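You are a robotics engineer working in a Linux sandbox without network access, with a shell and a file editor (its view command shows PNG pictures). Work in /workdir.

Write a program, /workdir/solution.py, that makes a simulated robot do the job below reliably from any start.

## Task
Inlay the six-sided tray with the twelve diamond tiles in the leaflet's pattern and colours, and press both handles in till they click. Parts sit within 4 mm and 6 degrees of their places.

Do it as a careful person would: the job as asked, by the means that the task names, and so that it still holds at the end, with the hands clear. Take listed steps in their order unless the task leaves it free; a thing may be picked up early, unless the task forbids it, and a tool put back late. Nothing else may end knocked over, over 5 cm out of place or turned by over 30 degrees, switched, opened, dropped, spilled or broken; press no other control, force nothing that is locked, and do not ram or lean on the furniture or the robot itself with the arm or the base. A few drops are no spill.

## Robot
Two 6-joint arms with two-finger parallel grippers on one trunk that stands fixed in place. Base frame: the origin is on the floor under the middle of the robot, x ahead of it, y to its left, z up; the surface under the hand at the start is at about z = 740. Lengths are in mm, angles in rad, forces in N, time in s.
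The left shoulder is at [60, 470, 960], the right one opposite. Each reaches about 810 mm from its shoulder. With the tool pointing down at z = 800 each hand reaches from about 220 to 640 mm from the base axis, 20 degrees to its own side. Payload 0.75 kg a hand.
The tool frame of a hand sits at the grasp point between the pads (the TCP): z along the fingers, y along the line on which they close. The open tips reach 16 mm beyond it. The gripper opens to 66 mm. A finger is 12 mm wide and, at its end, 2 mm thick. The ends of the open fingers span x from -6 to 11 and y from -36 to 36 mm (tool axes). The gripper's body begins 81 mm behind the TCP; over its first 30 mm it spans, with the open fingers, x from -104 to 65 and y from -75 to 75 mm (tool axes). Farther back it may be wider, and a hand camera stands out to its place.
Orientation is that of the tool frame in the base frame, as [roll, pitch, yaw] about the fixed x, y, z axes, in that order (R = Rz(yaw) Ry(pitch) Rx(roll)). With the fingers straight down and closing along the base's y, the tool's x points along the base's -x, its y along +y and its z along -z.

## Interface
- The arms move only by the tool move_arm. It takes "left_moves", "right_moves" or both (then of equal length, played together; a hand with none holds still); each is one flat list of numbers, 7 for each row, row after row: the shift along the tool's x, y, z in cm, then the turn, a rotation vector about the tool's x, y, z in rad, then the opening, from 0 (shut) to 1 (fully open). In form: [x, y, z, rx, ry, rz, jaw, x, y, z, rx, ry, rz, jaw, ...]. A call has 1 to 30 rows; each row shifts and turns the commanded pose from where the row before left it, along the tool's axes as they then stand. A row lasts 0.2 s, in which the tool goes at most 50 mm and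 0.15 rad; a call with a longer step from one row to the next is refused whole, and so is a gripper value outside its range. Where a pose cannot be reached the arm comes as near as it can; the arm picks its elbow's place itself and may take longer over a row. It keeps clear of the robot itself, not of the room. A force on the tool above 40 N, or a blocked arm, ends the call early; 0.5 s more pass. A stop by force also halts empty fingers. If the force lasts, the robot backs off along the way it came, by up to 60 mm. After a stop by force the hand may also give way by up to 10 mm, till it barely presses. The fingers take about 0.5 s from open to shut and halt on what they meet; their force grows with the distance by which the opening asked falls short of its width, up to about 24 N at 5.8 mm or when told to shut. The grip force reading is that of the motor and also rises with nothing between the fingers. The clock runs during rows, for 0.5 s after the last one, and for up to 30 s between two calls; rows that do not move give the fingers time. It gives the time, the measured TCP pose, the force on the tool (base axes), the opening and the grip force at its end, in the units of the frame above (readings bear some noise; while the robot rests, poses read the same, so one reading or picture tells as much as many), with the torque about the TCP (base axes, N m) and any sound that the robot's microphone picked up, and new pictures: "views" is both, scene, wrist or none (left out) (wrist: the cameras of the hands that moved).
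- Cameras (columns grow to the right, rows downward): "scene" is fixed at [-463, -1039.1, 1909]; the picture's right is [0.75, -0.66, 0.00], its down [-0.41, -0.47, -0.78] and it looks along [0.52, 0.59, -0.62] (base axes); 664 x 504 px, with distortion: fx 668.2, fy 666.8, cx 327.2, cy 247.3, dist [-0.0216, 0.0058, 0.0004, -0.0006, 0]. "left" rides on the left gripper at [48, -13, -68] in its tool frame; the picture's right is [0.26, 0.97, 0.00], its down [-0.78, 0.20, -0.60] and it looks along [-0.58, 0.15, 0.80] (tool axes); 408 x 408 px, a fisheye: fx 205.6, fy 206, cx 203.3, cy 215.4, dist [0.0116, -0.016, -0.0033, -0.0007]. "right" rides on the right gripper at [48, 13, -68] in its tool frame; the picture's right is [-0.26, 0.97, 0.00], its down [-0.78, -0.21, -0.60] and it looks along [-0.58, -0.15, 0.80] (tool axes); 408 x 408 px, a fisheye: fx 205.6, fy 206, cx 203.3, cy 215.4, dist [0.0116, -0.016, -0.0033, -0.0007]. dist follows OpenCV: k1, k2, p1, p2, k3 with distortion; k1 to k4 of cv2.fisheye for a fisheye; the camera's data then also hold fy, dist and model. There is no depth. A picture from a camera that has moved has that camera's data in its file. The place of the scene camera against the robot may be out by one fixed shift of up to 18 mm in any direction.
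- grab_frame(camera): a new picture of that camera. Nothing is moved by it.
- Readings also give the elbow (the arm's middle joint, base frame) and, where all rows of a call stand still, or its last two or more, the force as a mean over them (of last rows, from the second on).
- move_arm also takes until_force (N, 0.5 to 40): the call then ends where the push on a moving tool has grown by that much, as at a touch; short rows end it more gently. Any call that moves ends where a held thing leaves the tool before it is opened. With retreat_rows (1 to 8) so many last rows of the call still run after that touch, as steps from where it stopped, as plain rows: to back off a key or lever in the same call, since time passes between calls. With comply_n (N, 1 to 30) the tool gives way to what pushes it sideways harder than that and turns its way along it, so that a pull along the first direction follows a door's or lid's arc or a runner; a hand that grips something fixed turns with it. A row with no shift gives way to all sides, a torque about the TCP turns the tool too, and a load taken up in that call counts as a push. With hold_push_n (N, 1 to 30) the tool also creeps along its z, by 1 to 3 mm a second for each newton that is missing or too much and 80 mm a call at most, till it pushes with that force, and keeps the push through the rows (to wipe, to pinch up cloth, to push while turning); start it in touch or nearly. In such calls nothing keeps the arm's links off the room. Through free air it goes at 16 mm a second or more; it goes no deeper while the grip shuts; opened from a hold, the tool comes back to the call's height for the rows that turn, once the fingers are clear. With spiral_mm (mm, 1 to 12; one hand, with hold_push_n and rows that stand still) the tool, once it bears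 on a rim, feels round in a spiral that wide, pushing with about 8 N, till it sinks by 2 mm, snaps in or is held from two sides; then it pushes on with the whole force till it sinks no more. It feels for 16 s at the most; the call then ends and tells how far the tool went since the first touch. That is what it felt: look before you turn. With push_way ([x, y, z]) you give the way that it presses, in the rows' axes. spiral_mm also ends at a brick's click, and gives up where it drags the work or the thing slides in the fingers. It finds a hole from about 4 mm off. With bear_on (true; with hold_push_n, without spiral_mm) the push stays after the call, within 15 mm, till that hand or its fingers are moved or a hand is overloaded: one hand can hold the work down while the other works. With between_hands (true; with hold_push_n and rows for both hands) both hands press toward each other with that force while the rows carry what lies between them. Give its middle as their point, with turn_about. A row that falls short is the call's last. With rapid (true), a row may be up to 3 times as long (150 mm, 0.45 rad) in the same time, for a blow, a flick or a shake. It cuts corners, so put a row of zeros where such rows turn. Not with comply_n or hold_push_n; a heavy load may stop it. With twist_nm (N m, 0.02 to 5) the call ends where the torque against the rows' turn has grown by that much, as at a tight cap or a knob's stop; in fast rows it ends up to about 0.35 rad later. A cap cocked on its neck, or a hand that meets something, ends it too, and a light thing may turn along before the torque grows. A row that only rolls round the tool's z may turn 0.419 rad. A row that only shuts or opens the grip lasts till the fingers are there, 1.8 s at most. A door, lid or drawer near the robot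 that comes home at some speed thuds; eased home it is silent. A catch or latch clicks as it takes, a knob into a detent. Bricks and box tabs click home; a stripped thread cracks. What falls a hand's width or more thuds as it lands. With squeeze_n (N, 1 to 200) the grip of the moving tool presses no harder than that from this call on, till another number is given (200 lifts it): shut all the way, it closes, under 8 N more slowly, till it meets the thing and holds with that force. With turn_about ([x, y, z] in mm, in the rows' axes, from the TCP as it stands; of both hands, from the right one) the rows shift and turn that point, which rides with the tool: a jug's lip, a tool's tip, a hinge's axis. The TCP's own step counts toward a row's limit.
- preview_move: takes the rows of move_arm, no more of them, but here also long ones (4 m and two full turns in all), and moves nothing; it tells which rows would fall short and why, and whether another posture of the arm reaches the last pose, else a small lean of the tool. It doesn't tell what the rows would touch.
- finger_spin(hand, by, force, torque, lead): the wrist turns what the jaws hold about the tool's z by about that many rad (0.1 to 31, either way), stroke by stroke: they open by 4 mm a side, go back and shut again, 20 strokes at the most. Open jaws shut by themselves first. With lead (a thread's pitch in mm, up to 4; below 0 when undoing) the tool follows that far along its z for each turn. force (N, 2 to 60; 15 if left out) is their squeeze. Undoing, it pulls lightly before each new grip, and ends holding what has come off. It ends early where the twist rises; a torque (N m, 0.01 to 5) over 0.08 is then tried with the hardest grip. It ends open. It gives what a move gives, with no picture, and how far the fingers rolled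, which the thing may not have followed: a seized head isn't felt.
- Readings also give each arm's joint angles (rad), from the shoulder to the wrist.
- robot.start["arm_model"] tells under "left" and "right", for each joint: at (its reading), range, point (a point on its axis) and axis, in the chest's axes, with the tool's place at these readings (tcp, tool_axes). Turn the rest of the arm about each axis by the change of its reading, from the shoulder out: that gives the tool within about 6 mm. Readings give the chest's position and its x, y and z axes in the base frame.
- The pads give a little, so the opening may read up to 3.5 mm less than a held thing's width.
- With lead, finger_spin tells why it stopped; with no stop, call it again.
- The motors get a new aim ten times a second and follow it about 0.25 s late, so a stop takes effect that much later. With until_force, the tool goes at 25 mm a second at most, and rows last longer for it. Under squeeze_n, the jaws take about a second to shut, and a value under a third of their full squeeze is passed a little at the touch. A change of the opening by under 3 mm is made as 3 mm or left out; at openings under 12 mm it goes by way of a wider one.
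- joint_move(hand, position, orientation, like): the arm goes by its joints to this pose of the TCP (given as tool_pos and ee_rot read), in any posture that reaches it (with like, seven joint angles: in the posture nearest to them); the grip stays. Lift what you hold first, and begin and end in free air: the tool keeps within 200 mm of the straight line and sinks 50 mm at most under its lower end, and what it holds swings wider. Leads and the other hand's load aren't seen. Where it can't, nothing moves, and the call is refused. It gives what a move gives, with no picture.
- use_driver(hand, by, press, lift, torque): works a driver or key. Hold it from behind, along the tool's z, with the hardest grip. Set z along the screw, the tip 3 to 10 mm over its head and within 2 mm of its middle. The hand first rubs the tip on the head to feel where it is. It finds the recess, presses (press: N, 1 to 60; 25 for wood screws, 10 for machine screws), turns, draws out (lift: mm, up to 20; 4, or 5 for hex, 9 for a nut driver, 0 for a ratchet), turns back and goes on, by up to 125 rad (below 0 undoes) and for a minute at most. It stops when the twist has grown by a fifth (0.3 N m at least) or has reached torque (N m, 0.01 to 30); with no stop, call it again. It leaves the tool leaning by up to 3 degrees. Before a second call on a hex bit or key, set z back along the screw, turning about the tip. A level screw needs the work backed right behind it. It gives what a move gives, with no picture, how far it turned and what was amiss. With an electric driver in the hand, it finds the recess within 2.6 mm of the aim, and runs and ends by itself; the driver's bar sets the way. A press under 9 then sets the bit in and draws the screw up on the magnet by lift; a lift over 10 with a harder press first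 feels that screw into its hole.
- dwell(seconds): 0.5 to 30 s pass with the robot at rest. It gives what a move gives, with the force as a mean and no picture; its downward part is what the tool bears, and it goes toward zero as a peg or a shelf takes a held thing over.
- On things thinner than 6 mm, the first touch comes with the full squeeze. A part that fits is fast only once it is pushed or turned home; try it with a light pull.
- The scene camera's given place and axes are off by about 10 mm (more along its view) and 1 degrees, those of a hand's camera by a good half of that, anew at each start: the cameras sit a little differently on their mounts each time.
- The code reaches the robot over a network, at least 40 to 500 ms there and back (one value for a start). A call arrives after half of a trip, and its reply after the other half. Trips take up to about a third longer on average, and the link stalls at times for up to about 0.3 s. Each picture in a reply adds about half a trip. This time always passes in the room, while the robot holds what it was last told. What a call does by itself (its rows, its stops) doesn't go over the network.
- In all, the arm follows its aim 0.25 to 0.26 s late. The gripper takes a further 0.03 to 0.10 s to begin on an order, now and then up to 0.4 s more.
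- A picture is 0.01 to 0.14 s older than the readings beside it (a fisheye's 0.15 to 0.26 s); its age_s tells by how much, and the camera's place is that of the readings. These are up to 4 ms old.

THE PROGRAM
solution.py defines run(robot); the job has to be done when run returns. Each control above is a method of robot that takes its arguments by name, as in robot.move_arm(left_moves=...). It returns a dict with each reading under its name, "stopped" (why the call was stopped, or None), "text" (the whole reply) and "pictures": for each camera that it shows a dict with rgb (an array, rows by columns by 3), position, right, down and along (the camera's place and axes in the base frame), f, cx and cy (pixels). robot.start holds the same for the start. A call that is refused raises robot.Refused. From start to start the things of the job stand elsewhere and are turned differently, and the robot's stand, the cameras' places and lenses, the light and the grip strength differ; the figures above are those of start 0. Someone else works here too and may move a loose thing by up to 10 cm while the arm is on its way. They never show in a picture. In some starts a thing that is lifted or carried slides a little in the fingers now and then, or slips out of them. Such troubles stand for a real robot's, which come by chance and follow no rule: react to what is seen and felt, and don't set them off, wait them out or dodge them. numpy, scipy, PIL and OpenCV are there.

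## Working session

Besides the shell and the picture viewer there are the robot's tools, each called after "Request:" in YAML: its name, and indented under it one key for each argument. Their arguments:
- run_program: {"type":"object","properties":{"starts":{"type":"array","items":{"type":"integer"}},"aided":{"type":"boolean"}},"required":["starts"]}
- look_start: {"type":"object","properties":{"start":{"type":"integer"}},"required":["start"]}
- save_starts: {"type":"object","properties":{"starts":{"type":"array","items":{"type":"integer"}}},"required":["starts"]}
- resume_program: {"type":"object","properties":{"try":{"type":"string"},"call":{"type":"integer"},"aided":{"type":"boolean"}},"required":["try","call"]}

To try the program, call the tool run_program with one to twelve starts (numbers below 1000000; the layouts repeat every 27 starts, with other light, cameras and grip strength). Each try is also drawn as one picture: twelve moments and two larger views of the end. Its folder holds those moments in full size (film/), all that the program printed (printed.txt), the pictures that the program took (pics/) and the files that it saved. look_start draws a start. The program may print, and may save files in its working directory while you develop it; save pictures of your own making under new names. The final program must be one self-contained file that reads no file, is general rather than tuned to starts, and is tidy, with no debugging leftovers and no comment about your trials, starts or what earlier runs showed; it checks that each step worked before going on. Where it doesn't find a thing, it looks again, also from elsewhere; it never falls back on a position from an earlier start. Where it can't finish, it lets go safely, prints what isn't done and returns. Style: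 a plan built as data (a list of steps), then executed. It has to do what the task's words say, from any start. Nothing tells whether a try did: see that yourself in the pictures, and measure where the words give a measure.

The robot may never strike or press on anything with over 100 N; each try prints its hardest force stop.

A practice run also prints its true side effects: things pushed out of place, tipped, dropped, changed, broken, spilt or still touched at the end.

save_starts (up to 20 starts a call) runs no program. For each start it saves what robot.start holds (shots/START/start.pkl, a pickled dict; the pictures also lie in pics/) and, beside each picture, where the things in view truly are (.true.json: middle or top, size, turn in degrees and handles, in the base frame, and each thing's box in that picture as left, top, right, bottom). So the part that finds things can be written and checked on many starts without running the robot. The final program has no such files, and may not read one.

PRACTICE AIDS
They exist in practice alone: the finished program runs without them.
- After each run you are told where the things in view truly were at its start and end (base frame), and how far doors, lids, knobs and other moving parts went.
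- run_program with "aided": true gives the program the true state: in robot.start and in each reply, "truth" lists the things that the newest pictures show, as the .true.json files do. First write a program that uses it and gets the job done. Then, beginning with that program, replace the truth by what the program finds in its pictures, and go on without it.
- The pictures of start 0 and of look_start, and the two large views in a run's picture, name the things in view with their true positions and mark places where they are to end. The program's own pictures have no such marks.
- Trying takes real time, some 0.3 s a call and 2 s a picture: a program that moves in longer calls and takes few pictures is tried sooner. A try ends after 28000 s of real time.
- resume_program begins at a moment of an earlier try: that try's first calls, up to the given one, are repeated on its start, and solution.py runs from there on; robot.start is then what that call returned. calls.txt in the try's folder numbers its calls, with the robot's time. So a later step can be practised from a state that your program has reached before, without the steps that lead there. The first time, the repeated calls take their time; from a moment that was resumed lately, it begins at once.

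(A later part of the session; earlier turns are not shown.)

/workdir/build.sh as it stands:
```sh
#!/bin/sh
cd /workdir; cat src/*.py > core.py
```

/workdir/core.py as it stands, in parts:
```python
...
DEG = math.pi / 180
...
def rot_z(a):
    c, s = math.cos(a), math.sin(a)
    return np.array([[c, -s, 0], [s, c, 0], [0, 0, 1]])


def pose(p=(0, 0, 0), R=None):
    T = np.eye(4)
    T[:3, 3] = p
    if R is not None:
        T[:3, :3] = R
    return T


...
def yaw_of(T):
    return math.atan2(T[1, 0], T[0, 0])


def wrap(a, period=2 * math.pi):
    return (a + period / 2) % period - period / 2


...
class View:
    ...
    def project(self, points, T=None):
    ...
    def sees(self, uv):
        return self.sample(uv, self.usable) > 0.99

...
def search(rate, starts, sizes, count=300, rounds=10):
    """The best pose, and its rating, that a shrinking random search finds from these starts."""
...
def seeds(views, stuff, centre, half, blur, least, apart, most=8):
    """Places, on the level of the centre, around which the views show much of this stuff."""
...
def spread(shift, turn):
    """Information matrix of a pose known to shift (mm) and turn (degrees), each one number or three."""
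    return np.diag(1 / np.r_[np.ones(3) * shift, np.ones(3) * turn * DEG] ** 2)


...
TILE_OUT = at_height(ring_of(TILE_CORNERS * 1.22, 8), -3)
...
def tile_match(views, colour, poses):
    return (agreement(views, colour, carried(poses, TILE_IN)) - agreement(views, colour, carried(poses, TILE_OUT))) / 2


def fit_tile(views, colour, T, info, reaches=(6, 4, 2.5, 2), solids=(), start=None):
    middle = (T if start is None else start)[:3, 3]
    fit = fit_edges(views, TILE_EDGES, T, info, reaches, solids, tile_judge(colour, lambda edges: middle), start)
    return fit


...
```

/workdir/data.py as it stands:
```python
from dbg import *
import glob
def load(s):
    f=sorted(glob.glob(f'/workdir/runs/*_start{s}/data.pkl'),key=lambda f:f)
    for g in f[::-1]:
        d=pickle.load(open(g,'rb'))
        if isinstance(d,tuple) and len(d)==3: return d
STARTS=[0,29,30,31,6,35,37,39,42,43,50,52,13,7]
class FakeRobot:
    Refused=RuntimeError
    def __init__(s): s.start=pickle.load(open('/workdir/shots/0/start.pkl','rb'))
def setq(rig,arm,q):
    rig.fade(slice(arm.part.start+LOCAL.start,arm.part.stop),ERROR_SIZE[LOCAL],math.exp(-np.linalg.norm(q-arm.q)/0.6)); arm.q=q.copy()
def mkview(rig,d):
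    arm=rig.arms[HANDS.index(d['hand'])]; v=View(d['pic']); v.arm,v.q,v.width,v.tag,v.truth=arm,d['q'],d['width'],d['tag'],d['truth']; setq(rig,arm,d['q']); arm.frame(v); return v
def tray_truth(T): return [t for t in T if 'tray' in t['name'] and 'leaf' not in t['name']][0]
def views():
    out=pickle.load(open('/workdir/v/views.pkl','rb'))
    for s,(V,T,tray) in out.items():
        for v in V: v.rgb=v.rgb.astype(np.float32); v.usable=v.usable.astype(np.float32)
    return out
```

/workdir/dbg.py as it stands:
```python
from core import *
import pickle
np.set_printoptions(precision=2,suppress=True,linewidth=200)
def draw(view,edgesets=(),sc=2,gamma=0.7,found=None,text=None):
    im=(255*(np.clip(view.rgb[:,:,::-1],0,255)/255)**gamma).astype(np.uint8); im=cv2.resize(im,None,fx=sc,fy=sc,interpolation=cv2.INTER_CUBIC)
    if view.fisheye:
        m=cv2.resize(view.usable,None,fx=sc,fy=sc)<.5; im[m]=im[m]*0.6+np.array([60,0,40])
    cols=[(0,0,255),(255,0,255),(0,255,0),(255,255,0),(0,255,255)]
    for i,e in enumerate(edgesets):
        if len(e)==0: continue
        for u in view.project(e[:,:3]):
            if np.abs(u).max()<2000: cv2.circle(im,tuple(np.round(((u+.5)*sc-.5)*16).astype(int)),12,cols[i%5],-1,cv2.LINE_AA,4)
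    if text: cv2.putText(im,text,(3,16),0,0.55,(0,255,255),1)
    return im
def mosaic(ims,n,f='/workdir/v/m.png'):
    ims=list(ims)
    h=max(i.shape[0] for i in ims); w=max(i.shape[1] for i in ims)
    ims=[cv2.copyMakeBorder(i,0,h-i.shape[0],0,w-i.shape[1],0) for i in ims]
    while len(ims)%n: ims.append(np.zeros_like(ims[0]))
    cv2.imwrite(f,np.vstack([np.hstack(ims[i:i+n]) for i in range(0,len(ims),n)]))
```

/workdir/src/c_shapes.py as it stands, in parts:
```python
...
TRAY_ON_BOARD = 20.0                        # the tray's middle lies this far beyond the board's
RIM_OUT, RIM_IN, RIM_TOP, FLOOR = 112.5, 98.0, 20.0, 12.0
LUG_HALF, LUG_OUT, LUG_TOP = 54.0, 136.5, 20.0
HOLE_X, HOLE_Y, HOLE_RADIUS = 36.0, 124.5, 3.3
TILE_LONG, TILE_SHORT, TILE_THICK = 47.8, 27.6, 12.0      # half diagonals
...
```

```bash
cd /workdir && sed -i 's/= 112.5, 98.0, 20.0, 12.0/= 112.5, 98.0, 20.0, 9.3/; s/= 54.0, 136.5, 20.0/= 54.0, 136.8, 20.2/; s/= 36.0, 124.5, 3.3/= 36.0, 124.75, 3.25/' src/c_shapes.py && ./build.sh && python3 t2.py | cut -c40-150 | head -8 && cat > t4.py <<'E'
from data import *
import time
A=views(); t0=time.time(); G=[];B=[]
for s,(V,T,tray) in A.items():
    vs=[v for v in V if v.tag[0]=='V']
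    truth={(t['name'],tuple(t['centre'])):t for v in vs for t in v.truth if 'tile' in t['name']}.values()
    for col in('blue','green','cream'):
        c=tray[:3,3]+[10,0,12]; res=[]
        for p in seeds(vs,col,c,(250,530),12,0.4,35,10):
            near=sorted(vs,key=lambda v:-v.sees(v.project(TILE_OUT+p)).mean()/np.linalg.norm(v.T[:3,3]-p)**.7)[:2]
            Ts,r=search(lambda P:tile_match(near,col,P),[pose(p,rot_z(a*DEG)) for a in range(0,180,20)],(8,8,0,0,0,10),150,7)
            fs=[fit_tile([v],col,Ts,spread((4,4,2),(2,2,6))) for v in near]
            t=min([t for t in truth if col in t['name']],key=lambda t:np.linalg.norm(Ts[:2,3]-t['centre'][:2])); e=fs[0].T[:3,3]-t['centre']-[0,0,6]
            row=(s,col,(Ts[:2,3]-tray[:2,3]).round(),round(r/2,2),[f'{f.met}/{f.sought}' for f in fs],e.round(1),round(wrap(yaw_of(fs[0].T)/DEG-t['yaw'],180),1),t['tilt'])
            (G if np.linalg.norm(e[:2])<20 else B).append(row); res.append(t['centre'] if np.linalg.norm(e[:2])<20 else None)
        for t in truth:
            if col in t['name'] and t['centre'] not in res: print('MISSED',s,t)
print(time.time()-t0,len(G),len(B))
for r in sorted(G,key=lambda r:r[3])[:22]: print('G',*r)
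for r in sorted(B,key=lambda r:-r[3])[:12]: print('B',*r)
E=np.array([np.r_[r[5],r[6]] for r in G if r[7]<3]); print(np.median(E,0),E.std(0),np.abs(E).max(0))
E
python3 t4.py
```

```text
2.] 0.77 | 0.85 V3 14 448/471; V0 2 347/351; V1 2 117/145; 
14.] 0.71 | 0.82 V3 6 412/417; V0 6 315/316; V1 1 97/106; 
12.] 0.76 | 0.78 V3 9 423/467; V0 3 189/200; V1 1 133/174; ho 2 222/305; ho 0 233/304; 
1.] 0.87 | 0.83 V3 2 446/456; V0 1 319/320; V1 1 225/244; ha 1 105/110; 
.] 0.86 | 0.84 V3 2 426/450; V0 1 416/425; V1 1 186/218; ho 2 81/107; ha 2 68/84; 
 -7.] 0.65 | 0.8 V3 14 451/458; V0 8 288/291; V1 2 189/212; 
.] 0.73 | 0.76 V3 5 391/399; V0 4 390/410; 
-19.] 0.67 | 0.82 V3 14 423/430; V0 5 331/336; V1 2 148/168; 
MISSED 29 {'name': 'cream diamond tile', 'centre': [526.0, -257.0, 761.0], 'size': [96.0, 55.0, 12.0], 'yaw': -95.0, 'tilt': 0, 'foot_top_z': [755.0, 767.0]}
MISSED 29 {'name': 'cream diamond tile', 'centre': [448.0, -377.0, 761.0], 'size': [96.0, 55.0, 12.0], 'yaw': -93.0, 'tilt': 0, 'foot_top_z': [755.0, 767.0]}
MISSED 42 {'name': 'cream diamond tile', 'centre': [460.0, -371.0, 755.0], 'size': [96.0, 55.0, 12.0], 'yaw': -177.0, 'tilt': 22, 'foot_top_z': [738.0, 772.0]}
MISSED 7 {'name': 'cream diamond tile', 'centre': [488.0, -310.0, 759.0], 'size': [96.0, 55.0, 12.0], 'yaw': 161.0, 'tilt': 36, 'foot_top_z': [728.0, 790.0]}
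17.621529579162598 297 101
G 7 blue [-130. -429.] 0.4 ['21/72', '16/24'] [2.6 5.6 0.8] 19.6 39
G 6 blue [-147. -438.] 0.46 ['35/72', '0/0'] [1.3 2.4 2.6] 2.1 18
G 0 blue [-163. -405.] 0.5 ['72/72', '0/0'] [ 0.8 -0.6 -0.6] 0.2 0
G 0 green [-168.  413.] 0.5 ['72/72', '0/0'] [-1.6  1.  -0.5] 0.3 0
G 0 green [-167.  415.] 0.5 ['72/72', '0/0'] [-1.6  1.1 -0.6] 0.3 0
G 29 blue [-154. -404.] 0.5 ['72/72', '0/0'] [ 0.7 -1.5 -0.7] -0.2 0
G 29 blue [-153. -403.] 0.5 ['72/72', '0/0'] [ 0.7 -1.5 -0.7] -0.1 0
G 29 green [-161.  405.] 0.5 ['72/72', '0/0'] [-0.9  1.3 -0.7] 0.4 0
G 31 green [-141.  391.] 0.5 ['72/72', '0/0'] [ 0.1  0.4 -0.1] 0.5 0
G 35 green [-153.  397.] 0.5 ['72/72', '0/0'] [-1.5  0.7 -1. ] -0.3 0
G 37 blue [-170. -375.] 0.5 ['72/72', '0/0'] [-0.8 -0.6 -0.5] 0.4 0
G 37 blue [-169. -375.] 0.5 ['72/72', '0/0'] [-0.8 -0.6 -0.5] 0.4 0
G 42 blue [-165. -397.] 0.5 ['72/72', '0/0'] [ 0.2 -1.4 -0.1] -0.2 0
G 43 green [-187.  354.] 0.5 ['72/72', '0/0'] [-1.4  0.  -0.6] -0.1 0
G 50 green [-135.  353.] 0.5 ['72/72', '0/0'] [-0.2  1.3 -1.3] 0.4 0
G 52 blue [-180. -361.] 0.5 ['72/72', '0/0'] [-0.5 -0.8  0.2] 0.2 0
G 52 blue [-181. -360.] 0.5 ['72/72', '0/0'] [-0.5 -0.8  0.2] 0.3 0
G 13 green [-168.  407.] 0.5 ['71/72', '0/0'] [-0.9  1.  -0.2] 0.3 0
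G 13 green [-167.  409.] 0.5 ['71/72', '0/0'] [-0.8  1.1 -0.3] 0.4 0
G 13 green [-167.  410.] 0.5 ['71/72', '0/0'] [-0.8  1.2 -0.4] 0.5 0
G 7 green [-172.  359.] 0.5 ['71/72', '0/0'] [-0.1  0.9 -0.8] 0.6 0
G 7 green [-171.  361.] 0.5 ['71/72', '0/0'] [-0.1  0.9 -0.8] 0.5 0
B 50 cream [ 169. -167.] 0.55 ['26/72', '44/72'] [  1.7 115.    4. ] -27.0 19
B 6 cream [ 233. -199.] 0.53 ['38/72', '39/72'] [312.3 140.1  -0.2] -45.4 0
B 50 cream [ 169. -175.] 0.53 ['34/72', '37/72'] [  3.9 108.9   4.7] -17.8 19
B 29 cream [ 214. -182.] 0.49 ['31/72', '35/72'] [181.2  51.6  -0.7] 34.3 0
B 13 cream [ 189. -173.] 0.45 ['36/72', '35/72'] [122.4  97.3  -0.8] 35.1 0
B 42 cream [ 198. -181.] 0.43 ['30/72', '31/72'] [232.  264.1   5.8] -42.6 22
B 50 cream [169. -64.] 0.43 ['46/72', '32/72'] [139.9 162.    1.5] 37.9 0
B 43 cream [ 184. -177.] 0.42 ['23/72', '21/72'] [117.1   9.   -0.4] 65.8 0
B 43 cream [ 185. -177.] 0.42 ['22/72', '23/72'] [117.6   9.   -0.4] 66.7 0
B 7 cream [ 170. -191.] 0.41 ['23/72', '25/72'] [117.2  24.9   1.1] -79.9 0
B 7 cream [ 186. -182.] 0.41 ['39/72', '36/72'] [127.5  34.7  -0.7] 85.7 0
B 31 cream [ 211. -170.] 0.4 ['28/72', '35/72'] [172.7  43.7  -0.3] 54.6 0
[-0.2 -0.2 -0.4  0.2] [0.8  0.9  0.56 1.31] [ 2.7  3.   1.7 21.6]
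```

```bash
cd /workdir && ls && wc -l src/*.py && cat build.sh && cat src/a_geom.py src/b_kin.py src/c_shapes.py
```

```text
__pycache__
an1.py
an2.py
an3.py
an4.py
an5.py
build.sh
collect.py
core.py
data.py
dbg.py
lib.py
mont.py
pics
plot.py
runs
shots
solution.py
src
start0
t1.py
t2.py
t3.py
t4.py
tr.py
v
vw.py
zoom.py
   85 src/a_geom.py
   56 src/b_kin.py
  173 src/c_shapes.py
  233 src/d_vision.py
  232 src/e_arm.py
  115 src/f_find.py
  894 total
#!/bin/sh
cd /workdir; cat src/*.py > core.py
"""Inlay the six-sided tray with twelve diamond tiles and press both handles in."""
import itertools
import math

import cv2
import numpy as np
from scipy.spatial.transform import Rotation

# ---------------------------------------------------------------- poses

HANDS = ("left", "right")
SIDE = {"left": 1.0, "right": -1.0}
UP = np.array([0.0, 0.0, 1.0])
DEG = math.pi / 180


def unit(v):
    v = np.asarray(v, float)
    return v / (np.linalg.norm(v, axis=-1, keepdims=True) + 1e-12)


def rot(v):
    return cv2.Rodrigues(np.array(v, float))[0]


def rotvec(R):
    return Rotation.from_matrix(R).as_rotvec()


def rot_y(a):
    c, s = math.cos(a), math.sin(a)
    return np.array([[c, 0, s], [0, 1, 0], [-s, 0, c]])


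def rot_z(a):
    c, s = math.cos(a), math.sin(a)
    return np.array([[c, -s, 0], [s, c, 0], [0, 0, 1]])


def pose(p=(0, 0, 0), R=None):
    T = np.eye(4)
    T[:3, 3] = p
    if R is not None:
        T[:3, :3] = R
    return T


def flat_pose(x, y, z, yaw):
    return pose((x, y, z), rot_z(yaw))


def inv(T):
    return pose(-T[:3, :3].T @ T[:3, 3], T[:3, :3].T)


def apply(T, points):
    return np.asarray(points, float) @ T[:3, :3].T + T[:3, 3]


def shifted(T, d):
    return pose(T[:3, 3] + d, T[:3, :3])


def nudged(T, d):
    """T shifted by d[:3] and turned about its own origin by d[3:], both in base axes."""
    return pose(T[:3, 3] + d[:3], rot(d[3:]) @ T[:3, :3])


def offset(T, T0):
    """The nudge that takes T0 to T."""
    return np.r_[T[:3, 3] - T0[:3, 3], rotvec(T[:3, :3] @ T0[:3, :3].T)]


def yaw_of(T):
    return math.atan2(T[1, 0], T[0, 0])


def wrap(a, period=2 * math.pi):
    return (a + period / 2) % period - period / 2


def tool_axes(heading, lean):
    """Fingers down, leant so that they point along the heading, closing across it."""
    return rot_z(heading) @ rot_y(math.pi - lean)


# ---------------------------------------------------------------- arm

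UPPER_ARM = np.array([60.0, 0.0, 300.0])
FOREARM, HAND_LENGTH = 300.0, 199.7
JOINT_LOW = np.array([-3.05, -1.81, 0.20, -3.05, -1.83, -3.05])
JOINT_HIGH = np.array([3.05, 1.2217, 3.10, 3.05, 2.19, 3.05])


def shoulder(hand):
    return np.array([60.0, 470.0 * SIDE[hand], 960.0])


def forward(hand, q, frames=False):
    """Pose of the TCP; with frames also the joints' axes and a point on each."""
    R0 = rot_z(q[0])
    R2 = R0 @ rot_y(q[1] + q[2])
    R3 = R2 @ rot_z(q[3])
    R = R3 @ rot_y(q[4]) @ rot_z(q[5])
    base = shoulder(hand)
    elbow = base + R0 @ rot_y(q[1]) @ UPPER_ARM
    wrist = elbow + FOREARM * R2[:, 2]
    T = pose(wrist + HAND_LENGTH * R[:, 2], R)
    if not frames:
        return T
    axes = np.array([UP, R0[:, 1], R0[:, 1], R2[:, 2], R3[:, 1], R[:, 2]])
    return T, axes, np.array([base, base, elbow, wrist, wrist, wrist])


def jacobian(hand, q, point=None):
    T, axes, points = forward(hand, q, True)
    point = T[:3, 3] if point is None else point
    return np.vstack([np.cross(axes, point - points).T, axes.T])


def inverse(hand, T):
    """Joint angles with the elbow up and the wrist bent down, or None beyond the arm's length."""
    w = T[:3, 3] - HAND_LENGTH * T[:3, 2] - shoulder(hand)
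    out, upper = math.hypot(w[0], w[1]), float(np.hypot(UPPER_ARM[0], UPPER_ARM[2]))
    span = math.hypot(out, w[2])
    if not 80 < span < upper + FOREARM:
        return None
    bend = math.acos((span ** 2 - upper ** 2 - FOREARM ** 2) / (2 * upper * FOREARM))
    first = math.atan2(out, w[2]) - math.atan2(FOREARM * math.sin(bend), upper + FOREARM * math.cos(bend))
    crook, waist = math.atan2(UPPER_ARM[0], UPPER_ARM[2]), math.atan2(w[1], w[0])
    M = (rot_z(waist) @ rot_y(first + bend)).T @ T[:3, :3]
    return np.array([waist, first - crook, bend + crook, math.atan2(M[1, 2], M[0, 2]),
                     math.acos(max(-1.0, min(1.0, M[2, 2]))), math.atan2(M[2, 1], -M[2, 0])])


def joint_room(q):
    """How far (rad) a posture is from the joints' ends, a stretched elbow and a straight wrist."""
    if q is None:
        return -1.0
    return float(min((q - JOINT_LOW).min(), (JOINT_HIGH - q).min(), (q[2] - 0.3) * 0.6, (q[4] - 0.15) * 0.6))


# ---------------------------------------------------------------- the things' shapes

TABLE_TOP, BOARD_TOP, BOARD_HALF = 740.0, 755.0, (175.0, 430.0)
TRAY_ON_BOARD = 20.0                        # the tray's middle lies this far beyond the board's
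RIM_OUT, RIM_IN, RIM_TOP, FLOOR = 112.5, 98.0, 20.0, 9.3
LUG_HALF, LUG_OUT, LUG_TOP = 54.0, 136.8, 20.2
HOLE_X, HOLE_Y, HOLE_RADIUS = 36.0, 124.75, 3.25
TILE_LONG, TILE_SHORT, TILE_THICK = 47.8, 27.6, 12.0      # half diagonals
TILE_WIDTH = 2 * TILE_LONG * TILE_SHORT / math.hypot(TILE_LONG, TILE_SHORT)
TILE_CORNERS = np.array([[TILE_LONG, 0], [0, TILE_SHORT], [-TILE_LONG, 0], [0, -TILE_SHORT]])


def hexagon(apothem):
    a = np.arange(6) * 60 * DEG
    return np.c_[np.cos(a), np.sin(a)] * apothem / math.cos(30 * DEG)


def rectangle(x0, x1, y0, y1):
    (x0, x1), (y0, y1) = sorted((x0, x1)), sorted((y0, y1))
    return np.array([[x0, y0], [x1, y0], [x1, y1], [x0, y1]], float)


def at_height(outline, z):
    return np.c_[outline, np.full(len(outline), z)]


def side_normals(outline):
    """Outward normals of a counter-clockwise outline."""
    d = unit(np.roll(outline, -1, 0) - outline)
    return np.c_[d[:, 1], -d[:, 0]]


def prism(outline, z0, z1):
    """A convex solid as planes (n, c): inside is where n.x + c < 0."""
    n = side_normals(outline)
    return np.vstack([np.c_[n, np.zeros(len(n)), -(n * outline).sum(1)], [0, 0, 1, -z1], [0, 0, -1, z0]])


def placed(solid, T):
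    return solid @ inv(T)


def blocked(eye, points, solids):
    """Which points a solid hides from the eye."""
    hidden = np.zeros(len(points), bool)
    ray = points - eye
    end = 1 - 0.7 / np.linalg.norm(ray, axis=1)
    for solid in solids:
        start, rate = solid[:, :3] @ eye + solid[:, 3], ray @ solid[:, :3].T
        t = -start / np.where(np.abs(rate) < 1e-9, 1e-9, rate)
        enter = np.where(rate < 0, t, 0).max(1)
        hidden |= enter < np.minimum(np.where(rate >= 0, t, 1).min(1), end)
    return hidden


# A row of an edge table: point, direction, way out of its face, outward normal of the wall
# it belongs to, whether that wall has to show (1), be hidden (-1) or either (0), the sign of
# the step in brightness on the way out (0: any), and the number of the edge.
POINT, ALONG, OUT, WALL, FACING, STEP, EDGE = slice(0, 3), slice(3, 6), slice(6, 9), slice(9, 12), 12, 13, 14


def edge(a, b, out, wall=(0, 0, 0), facing=0, step=0, spacing=3.0, trim=2.5):
    a, b = np.asarray(a, float), np.asarray(b, float)
    length = np.linalg.norm(b - a)
    t = np.linspace(trim, length - trim, max(2, int(length / spacing)))
    rest = np.r_[unit(b - a), out, wall, facing, step, 0]
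    return np.c_[a + t[:, None] * unit(b - a), np.tile(rest, (len(t), 1))]


def edge_table(edges):
    for number, rows in enumerate(edges):
        rows[:, EDGE] = number
    return np.vstack(edges)


def outline_sides(outline, z):
    corners = at_height(outline, z)
    return zip(corners, np.roll(corners, -1, 0), at_height(side_normals(outline), 0))


def moved_edges(edges, T):
    out = edges.copy()
    out[:, POINT] = apply(T, edges[:, POINT])
    for part in (ALONG, OUT, WALL):
        out[:, part] = edges[:, part] @ T[:3, :3].T
    return out


def tray_edges():
    edges = []
    drop = (RIM_TOP - FLOOR) * UP
    outer = [side for side in outline_sides(hexagon(RIM_OUT), RIM_TOP) if abs(side[2][1]) < 0.9]
    for s in (1, -1):
        lug = rectangle(-LUG_HALF, LUG_HALF, s * RIM_OUT, s * LUG_OUT)
        outer += [side for side in outline_sides(lug, LUG_TOP) if side[2][1] * s > -0.5]
        for x in (-HOLE_X, HOLE_X):
            a = np.arange(8) * 45 * DEG
            ring = np.c_[np.cos(a), np.sin(a), 0 * a]
            edges.append(np.c_[[x, s * HOLE_Y, LUG_TOP] + HOLE_RADIUS * ring, np.cross(UP, ring), ring,
                               np.tile([0, 0, 0, 0, 1, 0], (8, 1))])
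    for a, b, n in outer:
        edges += [edge(a, b, n, n, -1, 1), edge(a, b, n, n, 1, -1)]
    for a, b, n in outline_sides(hexagon(RIM_IN), RIM_TOP):
        edges += [edge(a, b, -n, -n, 1, -1), edge(a - drop, b - drop, -n, -n, 1, 1)]
    return edge_table(edges)


def tray_solids():
    outer, inner = hexagon(RIM_OUT), hexagon(RIM_IN)
    walls = [np.array([inner[k - 1], outer[k - 1], outer[k], inner[k]]) for k in range(6)]
    return [prism(wall, 0, RIM_TOP) for wall in walls]


TRAY_EDGES, TRAY_SOLIDS = tray_edges(), tray_solids()
TILE_EDGES = edge_table([edge(a, b, n, n, trim=4) for a, b, n in outline_sides(TILE_CORNERS, 0)])
TILE_SOLID = prism(TILE_CORNERS, -TILE_THICK, 0)          # a tile's frame lies in its top face

# A handle's frame lies in the middle of its bar, x along the bar, the pegs pointing to -z.
BAR_HALF, BAR_RADIUS, POST_RADIUS, COLLAR_TOP, COLLAR_DEPTH, PEG_DEPTH = 52.0, 6.0, 4.0, 27.0, 30.0, 39.0
HANDLE_RODS = [((-BAR_HALF, 0, 0), (BAR_HALF, 0, 0), BAR_RADIUS)] + [
    ((x, 0, -top), (x, 0, -bottom), radius) for x in (-HOLE_X, HOLE_X) for top, bottom, radius in
    [(5, COLLAR_TOP, POST_RADIUS), (COLLAR_TOP, COLLAR_DEPTH, 7.0), (COLLAR_DEPTH, PEG_DEPTH, 3.0)]]
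HANDLE_RODS = [(np.array(a, float), np.array(b, float), radius) for a, b, radius in HANDLE_RODS]


def handle_edges(eye):
    """The outline of a handle as seen from this place in its frame."""
    edges = []
    for a, b, radius in HANDLE_RODS:
        axis, rows = unit(b - a), []
        across = unit(np.cross(axis, eye - a))
        for n in (across, -across):
            rows.append(edge(a + radius * n, b + radius * n, n, spacing=2, trim=1))
        for end, way in ((a, -axis), (b, axis)):
            behind = np.cross(across, axis) * -np.sign(way @ (eye - end))
            for angle in np.linspace(-60, 60, 5) * DEG:
                n = behind * math.cos(angle) + across * math.sin(angle)
                rows.append(np.r_[end + radius * n, np.cross(axis, n), unit(n + way), np.zeros(6)][None])
        edges.append(np.vstack(rows))
    edges = edge_table(edges)
    ray, keep = unit(edges[:, POINT] + edges[:, OUT] - eye), np.ones(len(edges), bool)
    for number, (a, b, radius) in enumerate(HANDLE_RODS):
        spine = np.linspace(a, b, int(np.linalg.norm(b - a) / 2) + 2) - eye
        apart = np.sqrt(np.maximum((spine ** 2).sum(1) - (ray @ spine.T) ** 2, 0)).min(1)
        slim = radius if number % 3 != 2 else radius * (0.3 + 0.7 * abs(unit(eye - a)[2]))
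        keep &= (apart > slim) | (edges[:, EDGE] == number)
    return edges[keep]


# The hand, in tool axes. The frame's x is put through the middle of the fingertips.
TIP, TIP_HALF, JAW_OPEN = 16.0, 5.2, 66.0
FINGER_END = np.array([[5.2, 0, 16], [-5.2, 0, 16], [-5.2, 1.5, 16], [11.5, 23, -24], [-19.5, 23, -24],
                       [11.5, 3.5, -24], [-19.5, 4, -24]])
FINGER_ROOT = np.array([[11.5, 23, -22], [-19.5, 23, -24], [11.5, 3.5, -24], [-19.5, 4, -24], [17, 32, -27],
                        [-20, 36, -30], [19, 36, -45], [20, 12, -45], [-38, 9, -75], [-38, 45, -75],
                        [22, 9, -75], [22, 42, -70]])


def finger_edges(width):
    """The outline of both fingertips as the hand's camera sees it."""
    edges = []
    for s in (1, -1):
        near, far = np.array([TIP_HALF, s * (width / 2 + 0.1), TIP]), np.array([-TIP_HALF, s * width / 2, TIP - 0.3])
        edges += [edge(near, far, UP, step=1, spacing=0.8, trim=2),
                  edge(far, far + [-14.24, 4 * s, -40], [0, -s, 0], step=1, spacing=2),
                  edge(near, near + [3.3, 12.47 * s, -22], [1, s / 2, 0], step=1, spacing=1.5)]
    return edge_table(edges)


def both_fingers(points, width):
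    return [(points + [0, width / 2, 0]) * [1, s, 1] for s in (1, -1)]
```

```bash
cd /workdir && cat src/d_vision.py
```

```text
# ---------------------------------------------------------------- pictures and edge fitting


class View:
    """A picture with its lens and the best known pose of its camera."""

    def __init__(self, picture):
        self.rgb = np.asarray(picture["rgb"], np.float32)
        self.focal = np.array([picture["f"], picture.get("fy", picture["f"])])
        self.centre = np.array([picture["cx"], picture["cy"]])
        self.dist = np.asarray(picture["dist"], float)
        self.fisheye = picture["model"] == "fisheye"
        u, _, vt = np.linalg.svd(np.array([picture["right"], picture["down"], picture["along"]]).T)
        self.read = pose(picture["position"], u @ vt)
        self.T = self.read.copy()
        rows, cols = np.indices(self.rgb.shape[:2])
        radius = np.hypot(cols - self.centre[0], rows - self.centre[1])
        self.lit = (radius < (214 if self.fisheye else 1e4)).astype(np.float32)
        self.usable, self.maps = self.lit.copy(), {}

    def project(self, points, T=None):
        T = self.T if T is None else T
        c, k = (np.asarray(points, float) - T[:3, 3]) @ T[:3, :3], self.dist
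        if self.fisheye:
            r = np.hypot(c[..., 0], c[..., 1]) + 1e-9
            t = np.arctan2(r, c[..., 2])
            s = np.minimum(t, 1.3) ** 2
            xy = c[..., :2] * (t * (1 + s * (k[0] + s * (k[1] + s * (k[2] + s * k[3])))) / r)[..., None]
        else:
            xy = c[..., :2] / np.maximum(c[..., 2:], 1.0)
            s = np.minimum((xy ** 2).sum(-1, keepdims=True), 2.0)
            xy = xy * (1 + s * (k[0] + s * k[1]))
        return xy * self.focal + self.centre

    def sample(self, uv, image=None):
        uv = np.asarray(uv, np.float32)
        grid = uv.reshape(len(uv), -1, 2)
        values = cv2.remap(self.rgb if image is None else image, grid, None, cv2.INTER_LINEAR)
        return values.reshape(uv.shape[:-1] + values.shape[2:])

    def cover(self, points, T=None):
        """Leaves out the part of the picture that the hull of these points takes up."""
        a, b = np.triu_indices(len(points), 1)
        mask = np.zeros(self.usable.shape, np.uint8)
        uv = self.project(np.vstack([points, (points[a] + points[b]) / 2]), T)
        cv2.fillConvexPoly(mask, cv2.convexHull(np.round(uv).astype(np.int32)), 1)
        self.usable[cv2.dilate(mask, np.ones((3, 3), np.uint8)) > 0] = 0

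    def sees(self, uv):
        return self.sample(uv, self.usable) > 0.99

    def tints(self):
        """Red and blue against green, and green itself, as logarithms."""
        light = np.log(cv2.GaussianBlur(self.rgb, (0, 0), 0.6) + 6)
        return light[..., 0] - light[..., 1], light[..., 2] - light[..., 1], light[..., 1]

    def evidence(self, stuff):
        """For each pixel: 1 where it looks like this stuff, -1 where not, 0 where it is hidden."""
        if stuff not in self.maps:
            self.maps[stuff] = likeness(self, stuff).astype(np.float32) * 2 - 1
        return self.maps[stuff] * self.usable


def ramp(x, low, high):
    return np.clip((x - low) / (high - low), 0, 1)


def board_tint(views):
    """The tint of the board's wood in one camera's pictures: the measure for all other colours."""
    tints = np.vstack([np.stack(view.tints(), -1)[(view.usable > 0) & (view.rgb.max(2) < 245)] for view in views])
    tint = np.array([0.2, -0.38])
    for reach in (0.2, 0.12, 0.07, 0.05):
        tint = np.median(tints[(np.linalg.norm(tints[:, :2] - tint, axis=1) < reach) & (tints[:, 2] > 4.2), :2], 0)
    return tint


def likeness(view, stuff):
    red, blue, light = view.tints()
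    red, blue, burnt = red - view.arm.tint[0], blue - view.arm.tint[1], ramp(view.rgb.max(2), 240, 250)
    if stuff == "blue":
        return ramp(blue - red, 0.7, 0.88)
    if stuff == "green":
        return ramp(-red - blue, 0.13, 0.24) * ramp(-red, 0.12, 0.22) * (1 - ramp(view.rgb[..., 0], 225, 245))
    if stuff == "cream":
        plain = ramp(blue - red, 0.17, 0.27) * ramp(blue - red, 0.5, 0.42) * ramp(np.abs(red + blue - 0.04), 0.15, 0.09)
        return plain + burnt * (ramp(blue, 0.09, 0.16) * ramp(blue, 0.44, 0.36) - plain)
    if stuff == "walnut":
        return ramp(red + 0.65 * blue, 0.05, 0.11) * ramp(red, -0.16, -0.08)
    brass = (ramp(-blue, 0.1, 0.3) * ramp(red, -0.26, -0.16)).astype(np.float32)
    disc = cv2.getStructuringElement(cv2.MORPH_ELLIPSE, (15, 15))
    gleam = ramp(cv2.morphologyEx(light, cv2.MORPH_TOPHAT, disc), 0.08, 0.22)
    return np.maximum(brass, gleam * cv2.dilate(cv2.blur(brass, (3, 3)), disc[2:-2, 2:-2]) * ramp(red, -0.3, -0.24))


def agreement(views, stuff, points):
    """The mean evidence at sets of points (one set a row), summed over the views."""
    return sum(view.sample(view.project(points), view.evidence(stuff)).mean(1) for view in views)


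def carried(poses, points):
    """The same points carried by each of many poses."""
    return np.einsum("nij,kj->nki", poses[:, :3, :3], points) + poses[:, None, :3, 3]


def scattered(poses, sizes, rng):
    """Poses nudged at random; sizes are in mm and degrees, along the base's axes."""
    d, poses = rng.normal(size=(len(poses), 6)) * sizes, poses.copy()
    poses[:, :3, 3] += d[:, :3]
    poses[:, :3, :3] = Rotation.from_rotvec(d[:, 3:] * DEG).as_matrix() @ poses[:, :3, :3]
    return poses


def search(rate, starts, sizes, count=300, rounds=10):
    """The best pose, and its rating, that a shrinking random search finds from these starts."""
    rng, poses, sizes = np.random.default_rng(0), np.array(starts), np.array(sizes, float)
    for k in range(rounds):
        poses = np.vstack([poses, scattered(poses[np.arange(count) % len(poses)], sizes * 0.75 ** k, rng)])
        rating = rate(poses)
        order = np.argsort(-rating)[:max(3, count // (8 + 4 * k))]
        poses = poses[order]
    return poses[0], float(rating[order[0]])


def seeds(views, stuff, centre, half, blur, least, apart, most=8):
    """Places, on the level of the centre, around which the views show much of this stuff."""
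    x, y = np.meshgrid(*(np.arange(-h, h + 1, 3.0) for h in half), indexing="ij")
    points = np.stack([x, y, 0 * x], -1) + centre
    total, weight = 0, 1e-3
    for view in views:
        uv = view.project(points)
        near = (200 / np.linalg.norm(points - view.T[:3, 3], axis=2)) ** 3
        total = total + near * view.sample(uv, view.evidence(stuff) + view.usable) / 2
        weight = weight + near * view.sample(uv, view.usable)
    amount, found = cv2.GaussianBlur(total / weight, (0, 0), blur / 3), []
    while len(found) < most and amount.max() > least:
        found.append(points[np.unravel_index(amount.argmax(), amount.shape)])
        amount[np.linalg.norm(points - found[-1], axis=2) < apart] = 0
    return found


def shown_edges(view, edges, solids=()):
    """The rows of an edge table (base frame) that the view should show."""
    eye = view.T[:3, 3]
    to_eye = unit(eye - edges[:, POINT])
    facing = (to_eye * edges[:, WALL]).sum(1)
    keep = np.where(edges[:, FACING] > 0, facing > 0.3, (facing < -0.02) | (edges[:, FACING] == 0))
    keep &= view.sees(view.project(edges[:, POINT]))
    edges = edges[keep]
    return edges[~blocked(eye, edges[:, POINT] + 0.3 * UP, solids)] if len(edges) else edges


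def find_steps(view, edges, reach, judge=None):
    """Looks across each edge sample, up to reach pixels, for the step that it should make.

    judge(view, edges, inner, outer) rates a step by the pixels just inside and outside it.
    Gives the places found, the edges' normals in the picture, and a weight for each.
    """
    p = edges[:, POINT]
    uv = view.project(p)
    along = unit(view.project(p + 0.1 * edges[:, ALONG]) - uv)
    normal = np.c_[along[:, 1], -along[:, 0]]
    normal *= np.sign(((view.project(p + 0.1 * edges[:, OUT]) - uv) * normal).sum(1))[:, None]
    s = np.arange(-round(2 * reach) - 6, round(2 * reach) + 7) / 2
    line = uv[:, None] + s[None, :, None] * normal[:, None]
    profile = sum(view.sample(line + k * along[:, None]) for k in (-1, 0, 1)) / 3
    slope = (profile[:, 4:] + 2 * profile[:, 3:-1] - 2 * profile[:, 1:-3] - profile[:, :-4])[:, 3:-3] / 4
    s, clear = s[5:-5], view.sees(line)
    clear = clear[:, 1:-9] & clear[:, 9:-1]
    strength = np.linalg.norm(slope, axis=2)
    step = edges[:, STEP, None]
    strength = np.where(step != 0, np.maximum(step * slope.sum(2) / math.sqrt(3), 0), strength)
    score = np.sqrt(strength / (profile[:, 5:-5].mean(2) + 40)) * np.exp(-0.7 * (s / reach) ** 2) * clear
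    if judge:
        score = score * judge(view, edges, line[:, 1:-9], line[:, 9:-1])
    peak = (strength[:, 1:-1] >= strength[:, :-2]) & (strength[:, 1:-1] > strength[:, 2:])
    score = score[:, 1:-1] * peak
    rows, best = np.arange(len(p)), score.argmax(1)
    a, b, c = (strength[rows, best + k] for k in range(3))
    where = s[best + 1] + 0.25 * np.clip((a - c) / np.minimum(a - 2 * b + c, -1e-6), -1, 1)
    weight = np.clip((score[rows, best] - 0.08) / 0.2, 0, 1) * (b > 3)
    return uv + where[:, None] * normal, normal, weight


def sensitivity(view, points, normal, pivot):
    """Pixels along each normal for a nudge of the points about the pivot."""
    uv = view.project(points)
    g = np.stack([((view.project(points + 0.05 * e) - uv) * normal).sum(1) / 0.05 for e in np.eye(3)], 1)
    return uv, np.c_[g, np.cross(points - pivot, g)]


def spread(shift, turn):
    """Information matrix of a pose known to shift (mm) and turn (degrees), each one number or three."""
    return np.diag(1 / np.r_[np.ones(3) * shift, np.ones(3) * turn * DEG] ** 2)


class Fit:
    """A fitted pose: T, its information, and how many edge samples were sought and met."""

    def __init__(self, T, info, sought, met, sides):
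        self.T, self.info, self.sought, self.met, self.sides = T, info, sought, met, sides
        self.share = met / max(sought, 1)


def fit_edges(views, edges, T, info, reaches, solids=(), judge=None, start=None):
    """Moves a body from its expected pose T (information info) till its edges lie on those seen.

    edges is the body's edge table, or gives it for the eye's place in the body's frame.
    """
    expected, T = T, T if start is None else start
    for reach in reaches:
        found = []
        for view in views:
            rows = edges(apply(inv(T), view.T[:3, 3])) if callable(edges) else edges
            rows = shown_edges(view, moved_edges(rows, T), solids(T) if callable(solids) else solids)
            if len(rows):
                uv, normal, weight = find_steps(view, rows, reach, judge)
                found.append((view, apply(inv(T), rows[:, POINT]), uv, normal, weight, rows[:, EDGE].astype(int)))
        for scale in np.maximum(np.array([0.6, 0.35, 0.2, 0.15]) * reach, 0.45):
            total, pull = info.copy(), info @ offset(expected, T)
            sought, met, sides = 0, 0, np.zeros(4)
            for view, local, uv, normal, weight, number in found:
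                now, J = sensitivity(view, apply(T, local), normal, T[:3, 3])
                miss = ((uv - now) * normal).sum(1)
                w = weight / (1 + (miss / scale) ** 2) ** 2 / (1.0 + 0.25 * scale ** 2)
                total += J.T @ (J * w[:, None])
                pull += J.T @ (w * miss)
                good = (weight > 0.2) & (np.abs(miss) < 0.9)
                sought, met = sought + len(w), met + int(good.sum())
                sides += np.bincount(number[good], minlength=4)[:4]
            T = nudged(T, np.linalg.solve(total, pull))
    return Fit(T, total, sought, met, sides)
```

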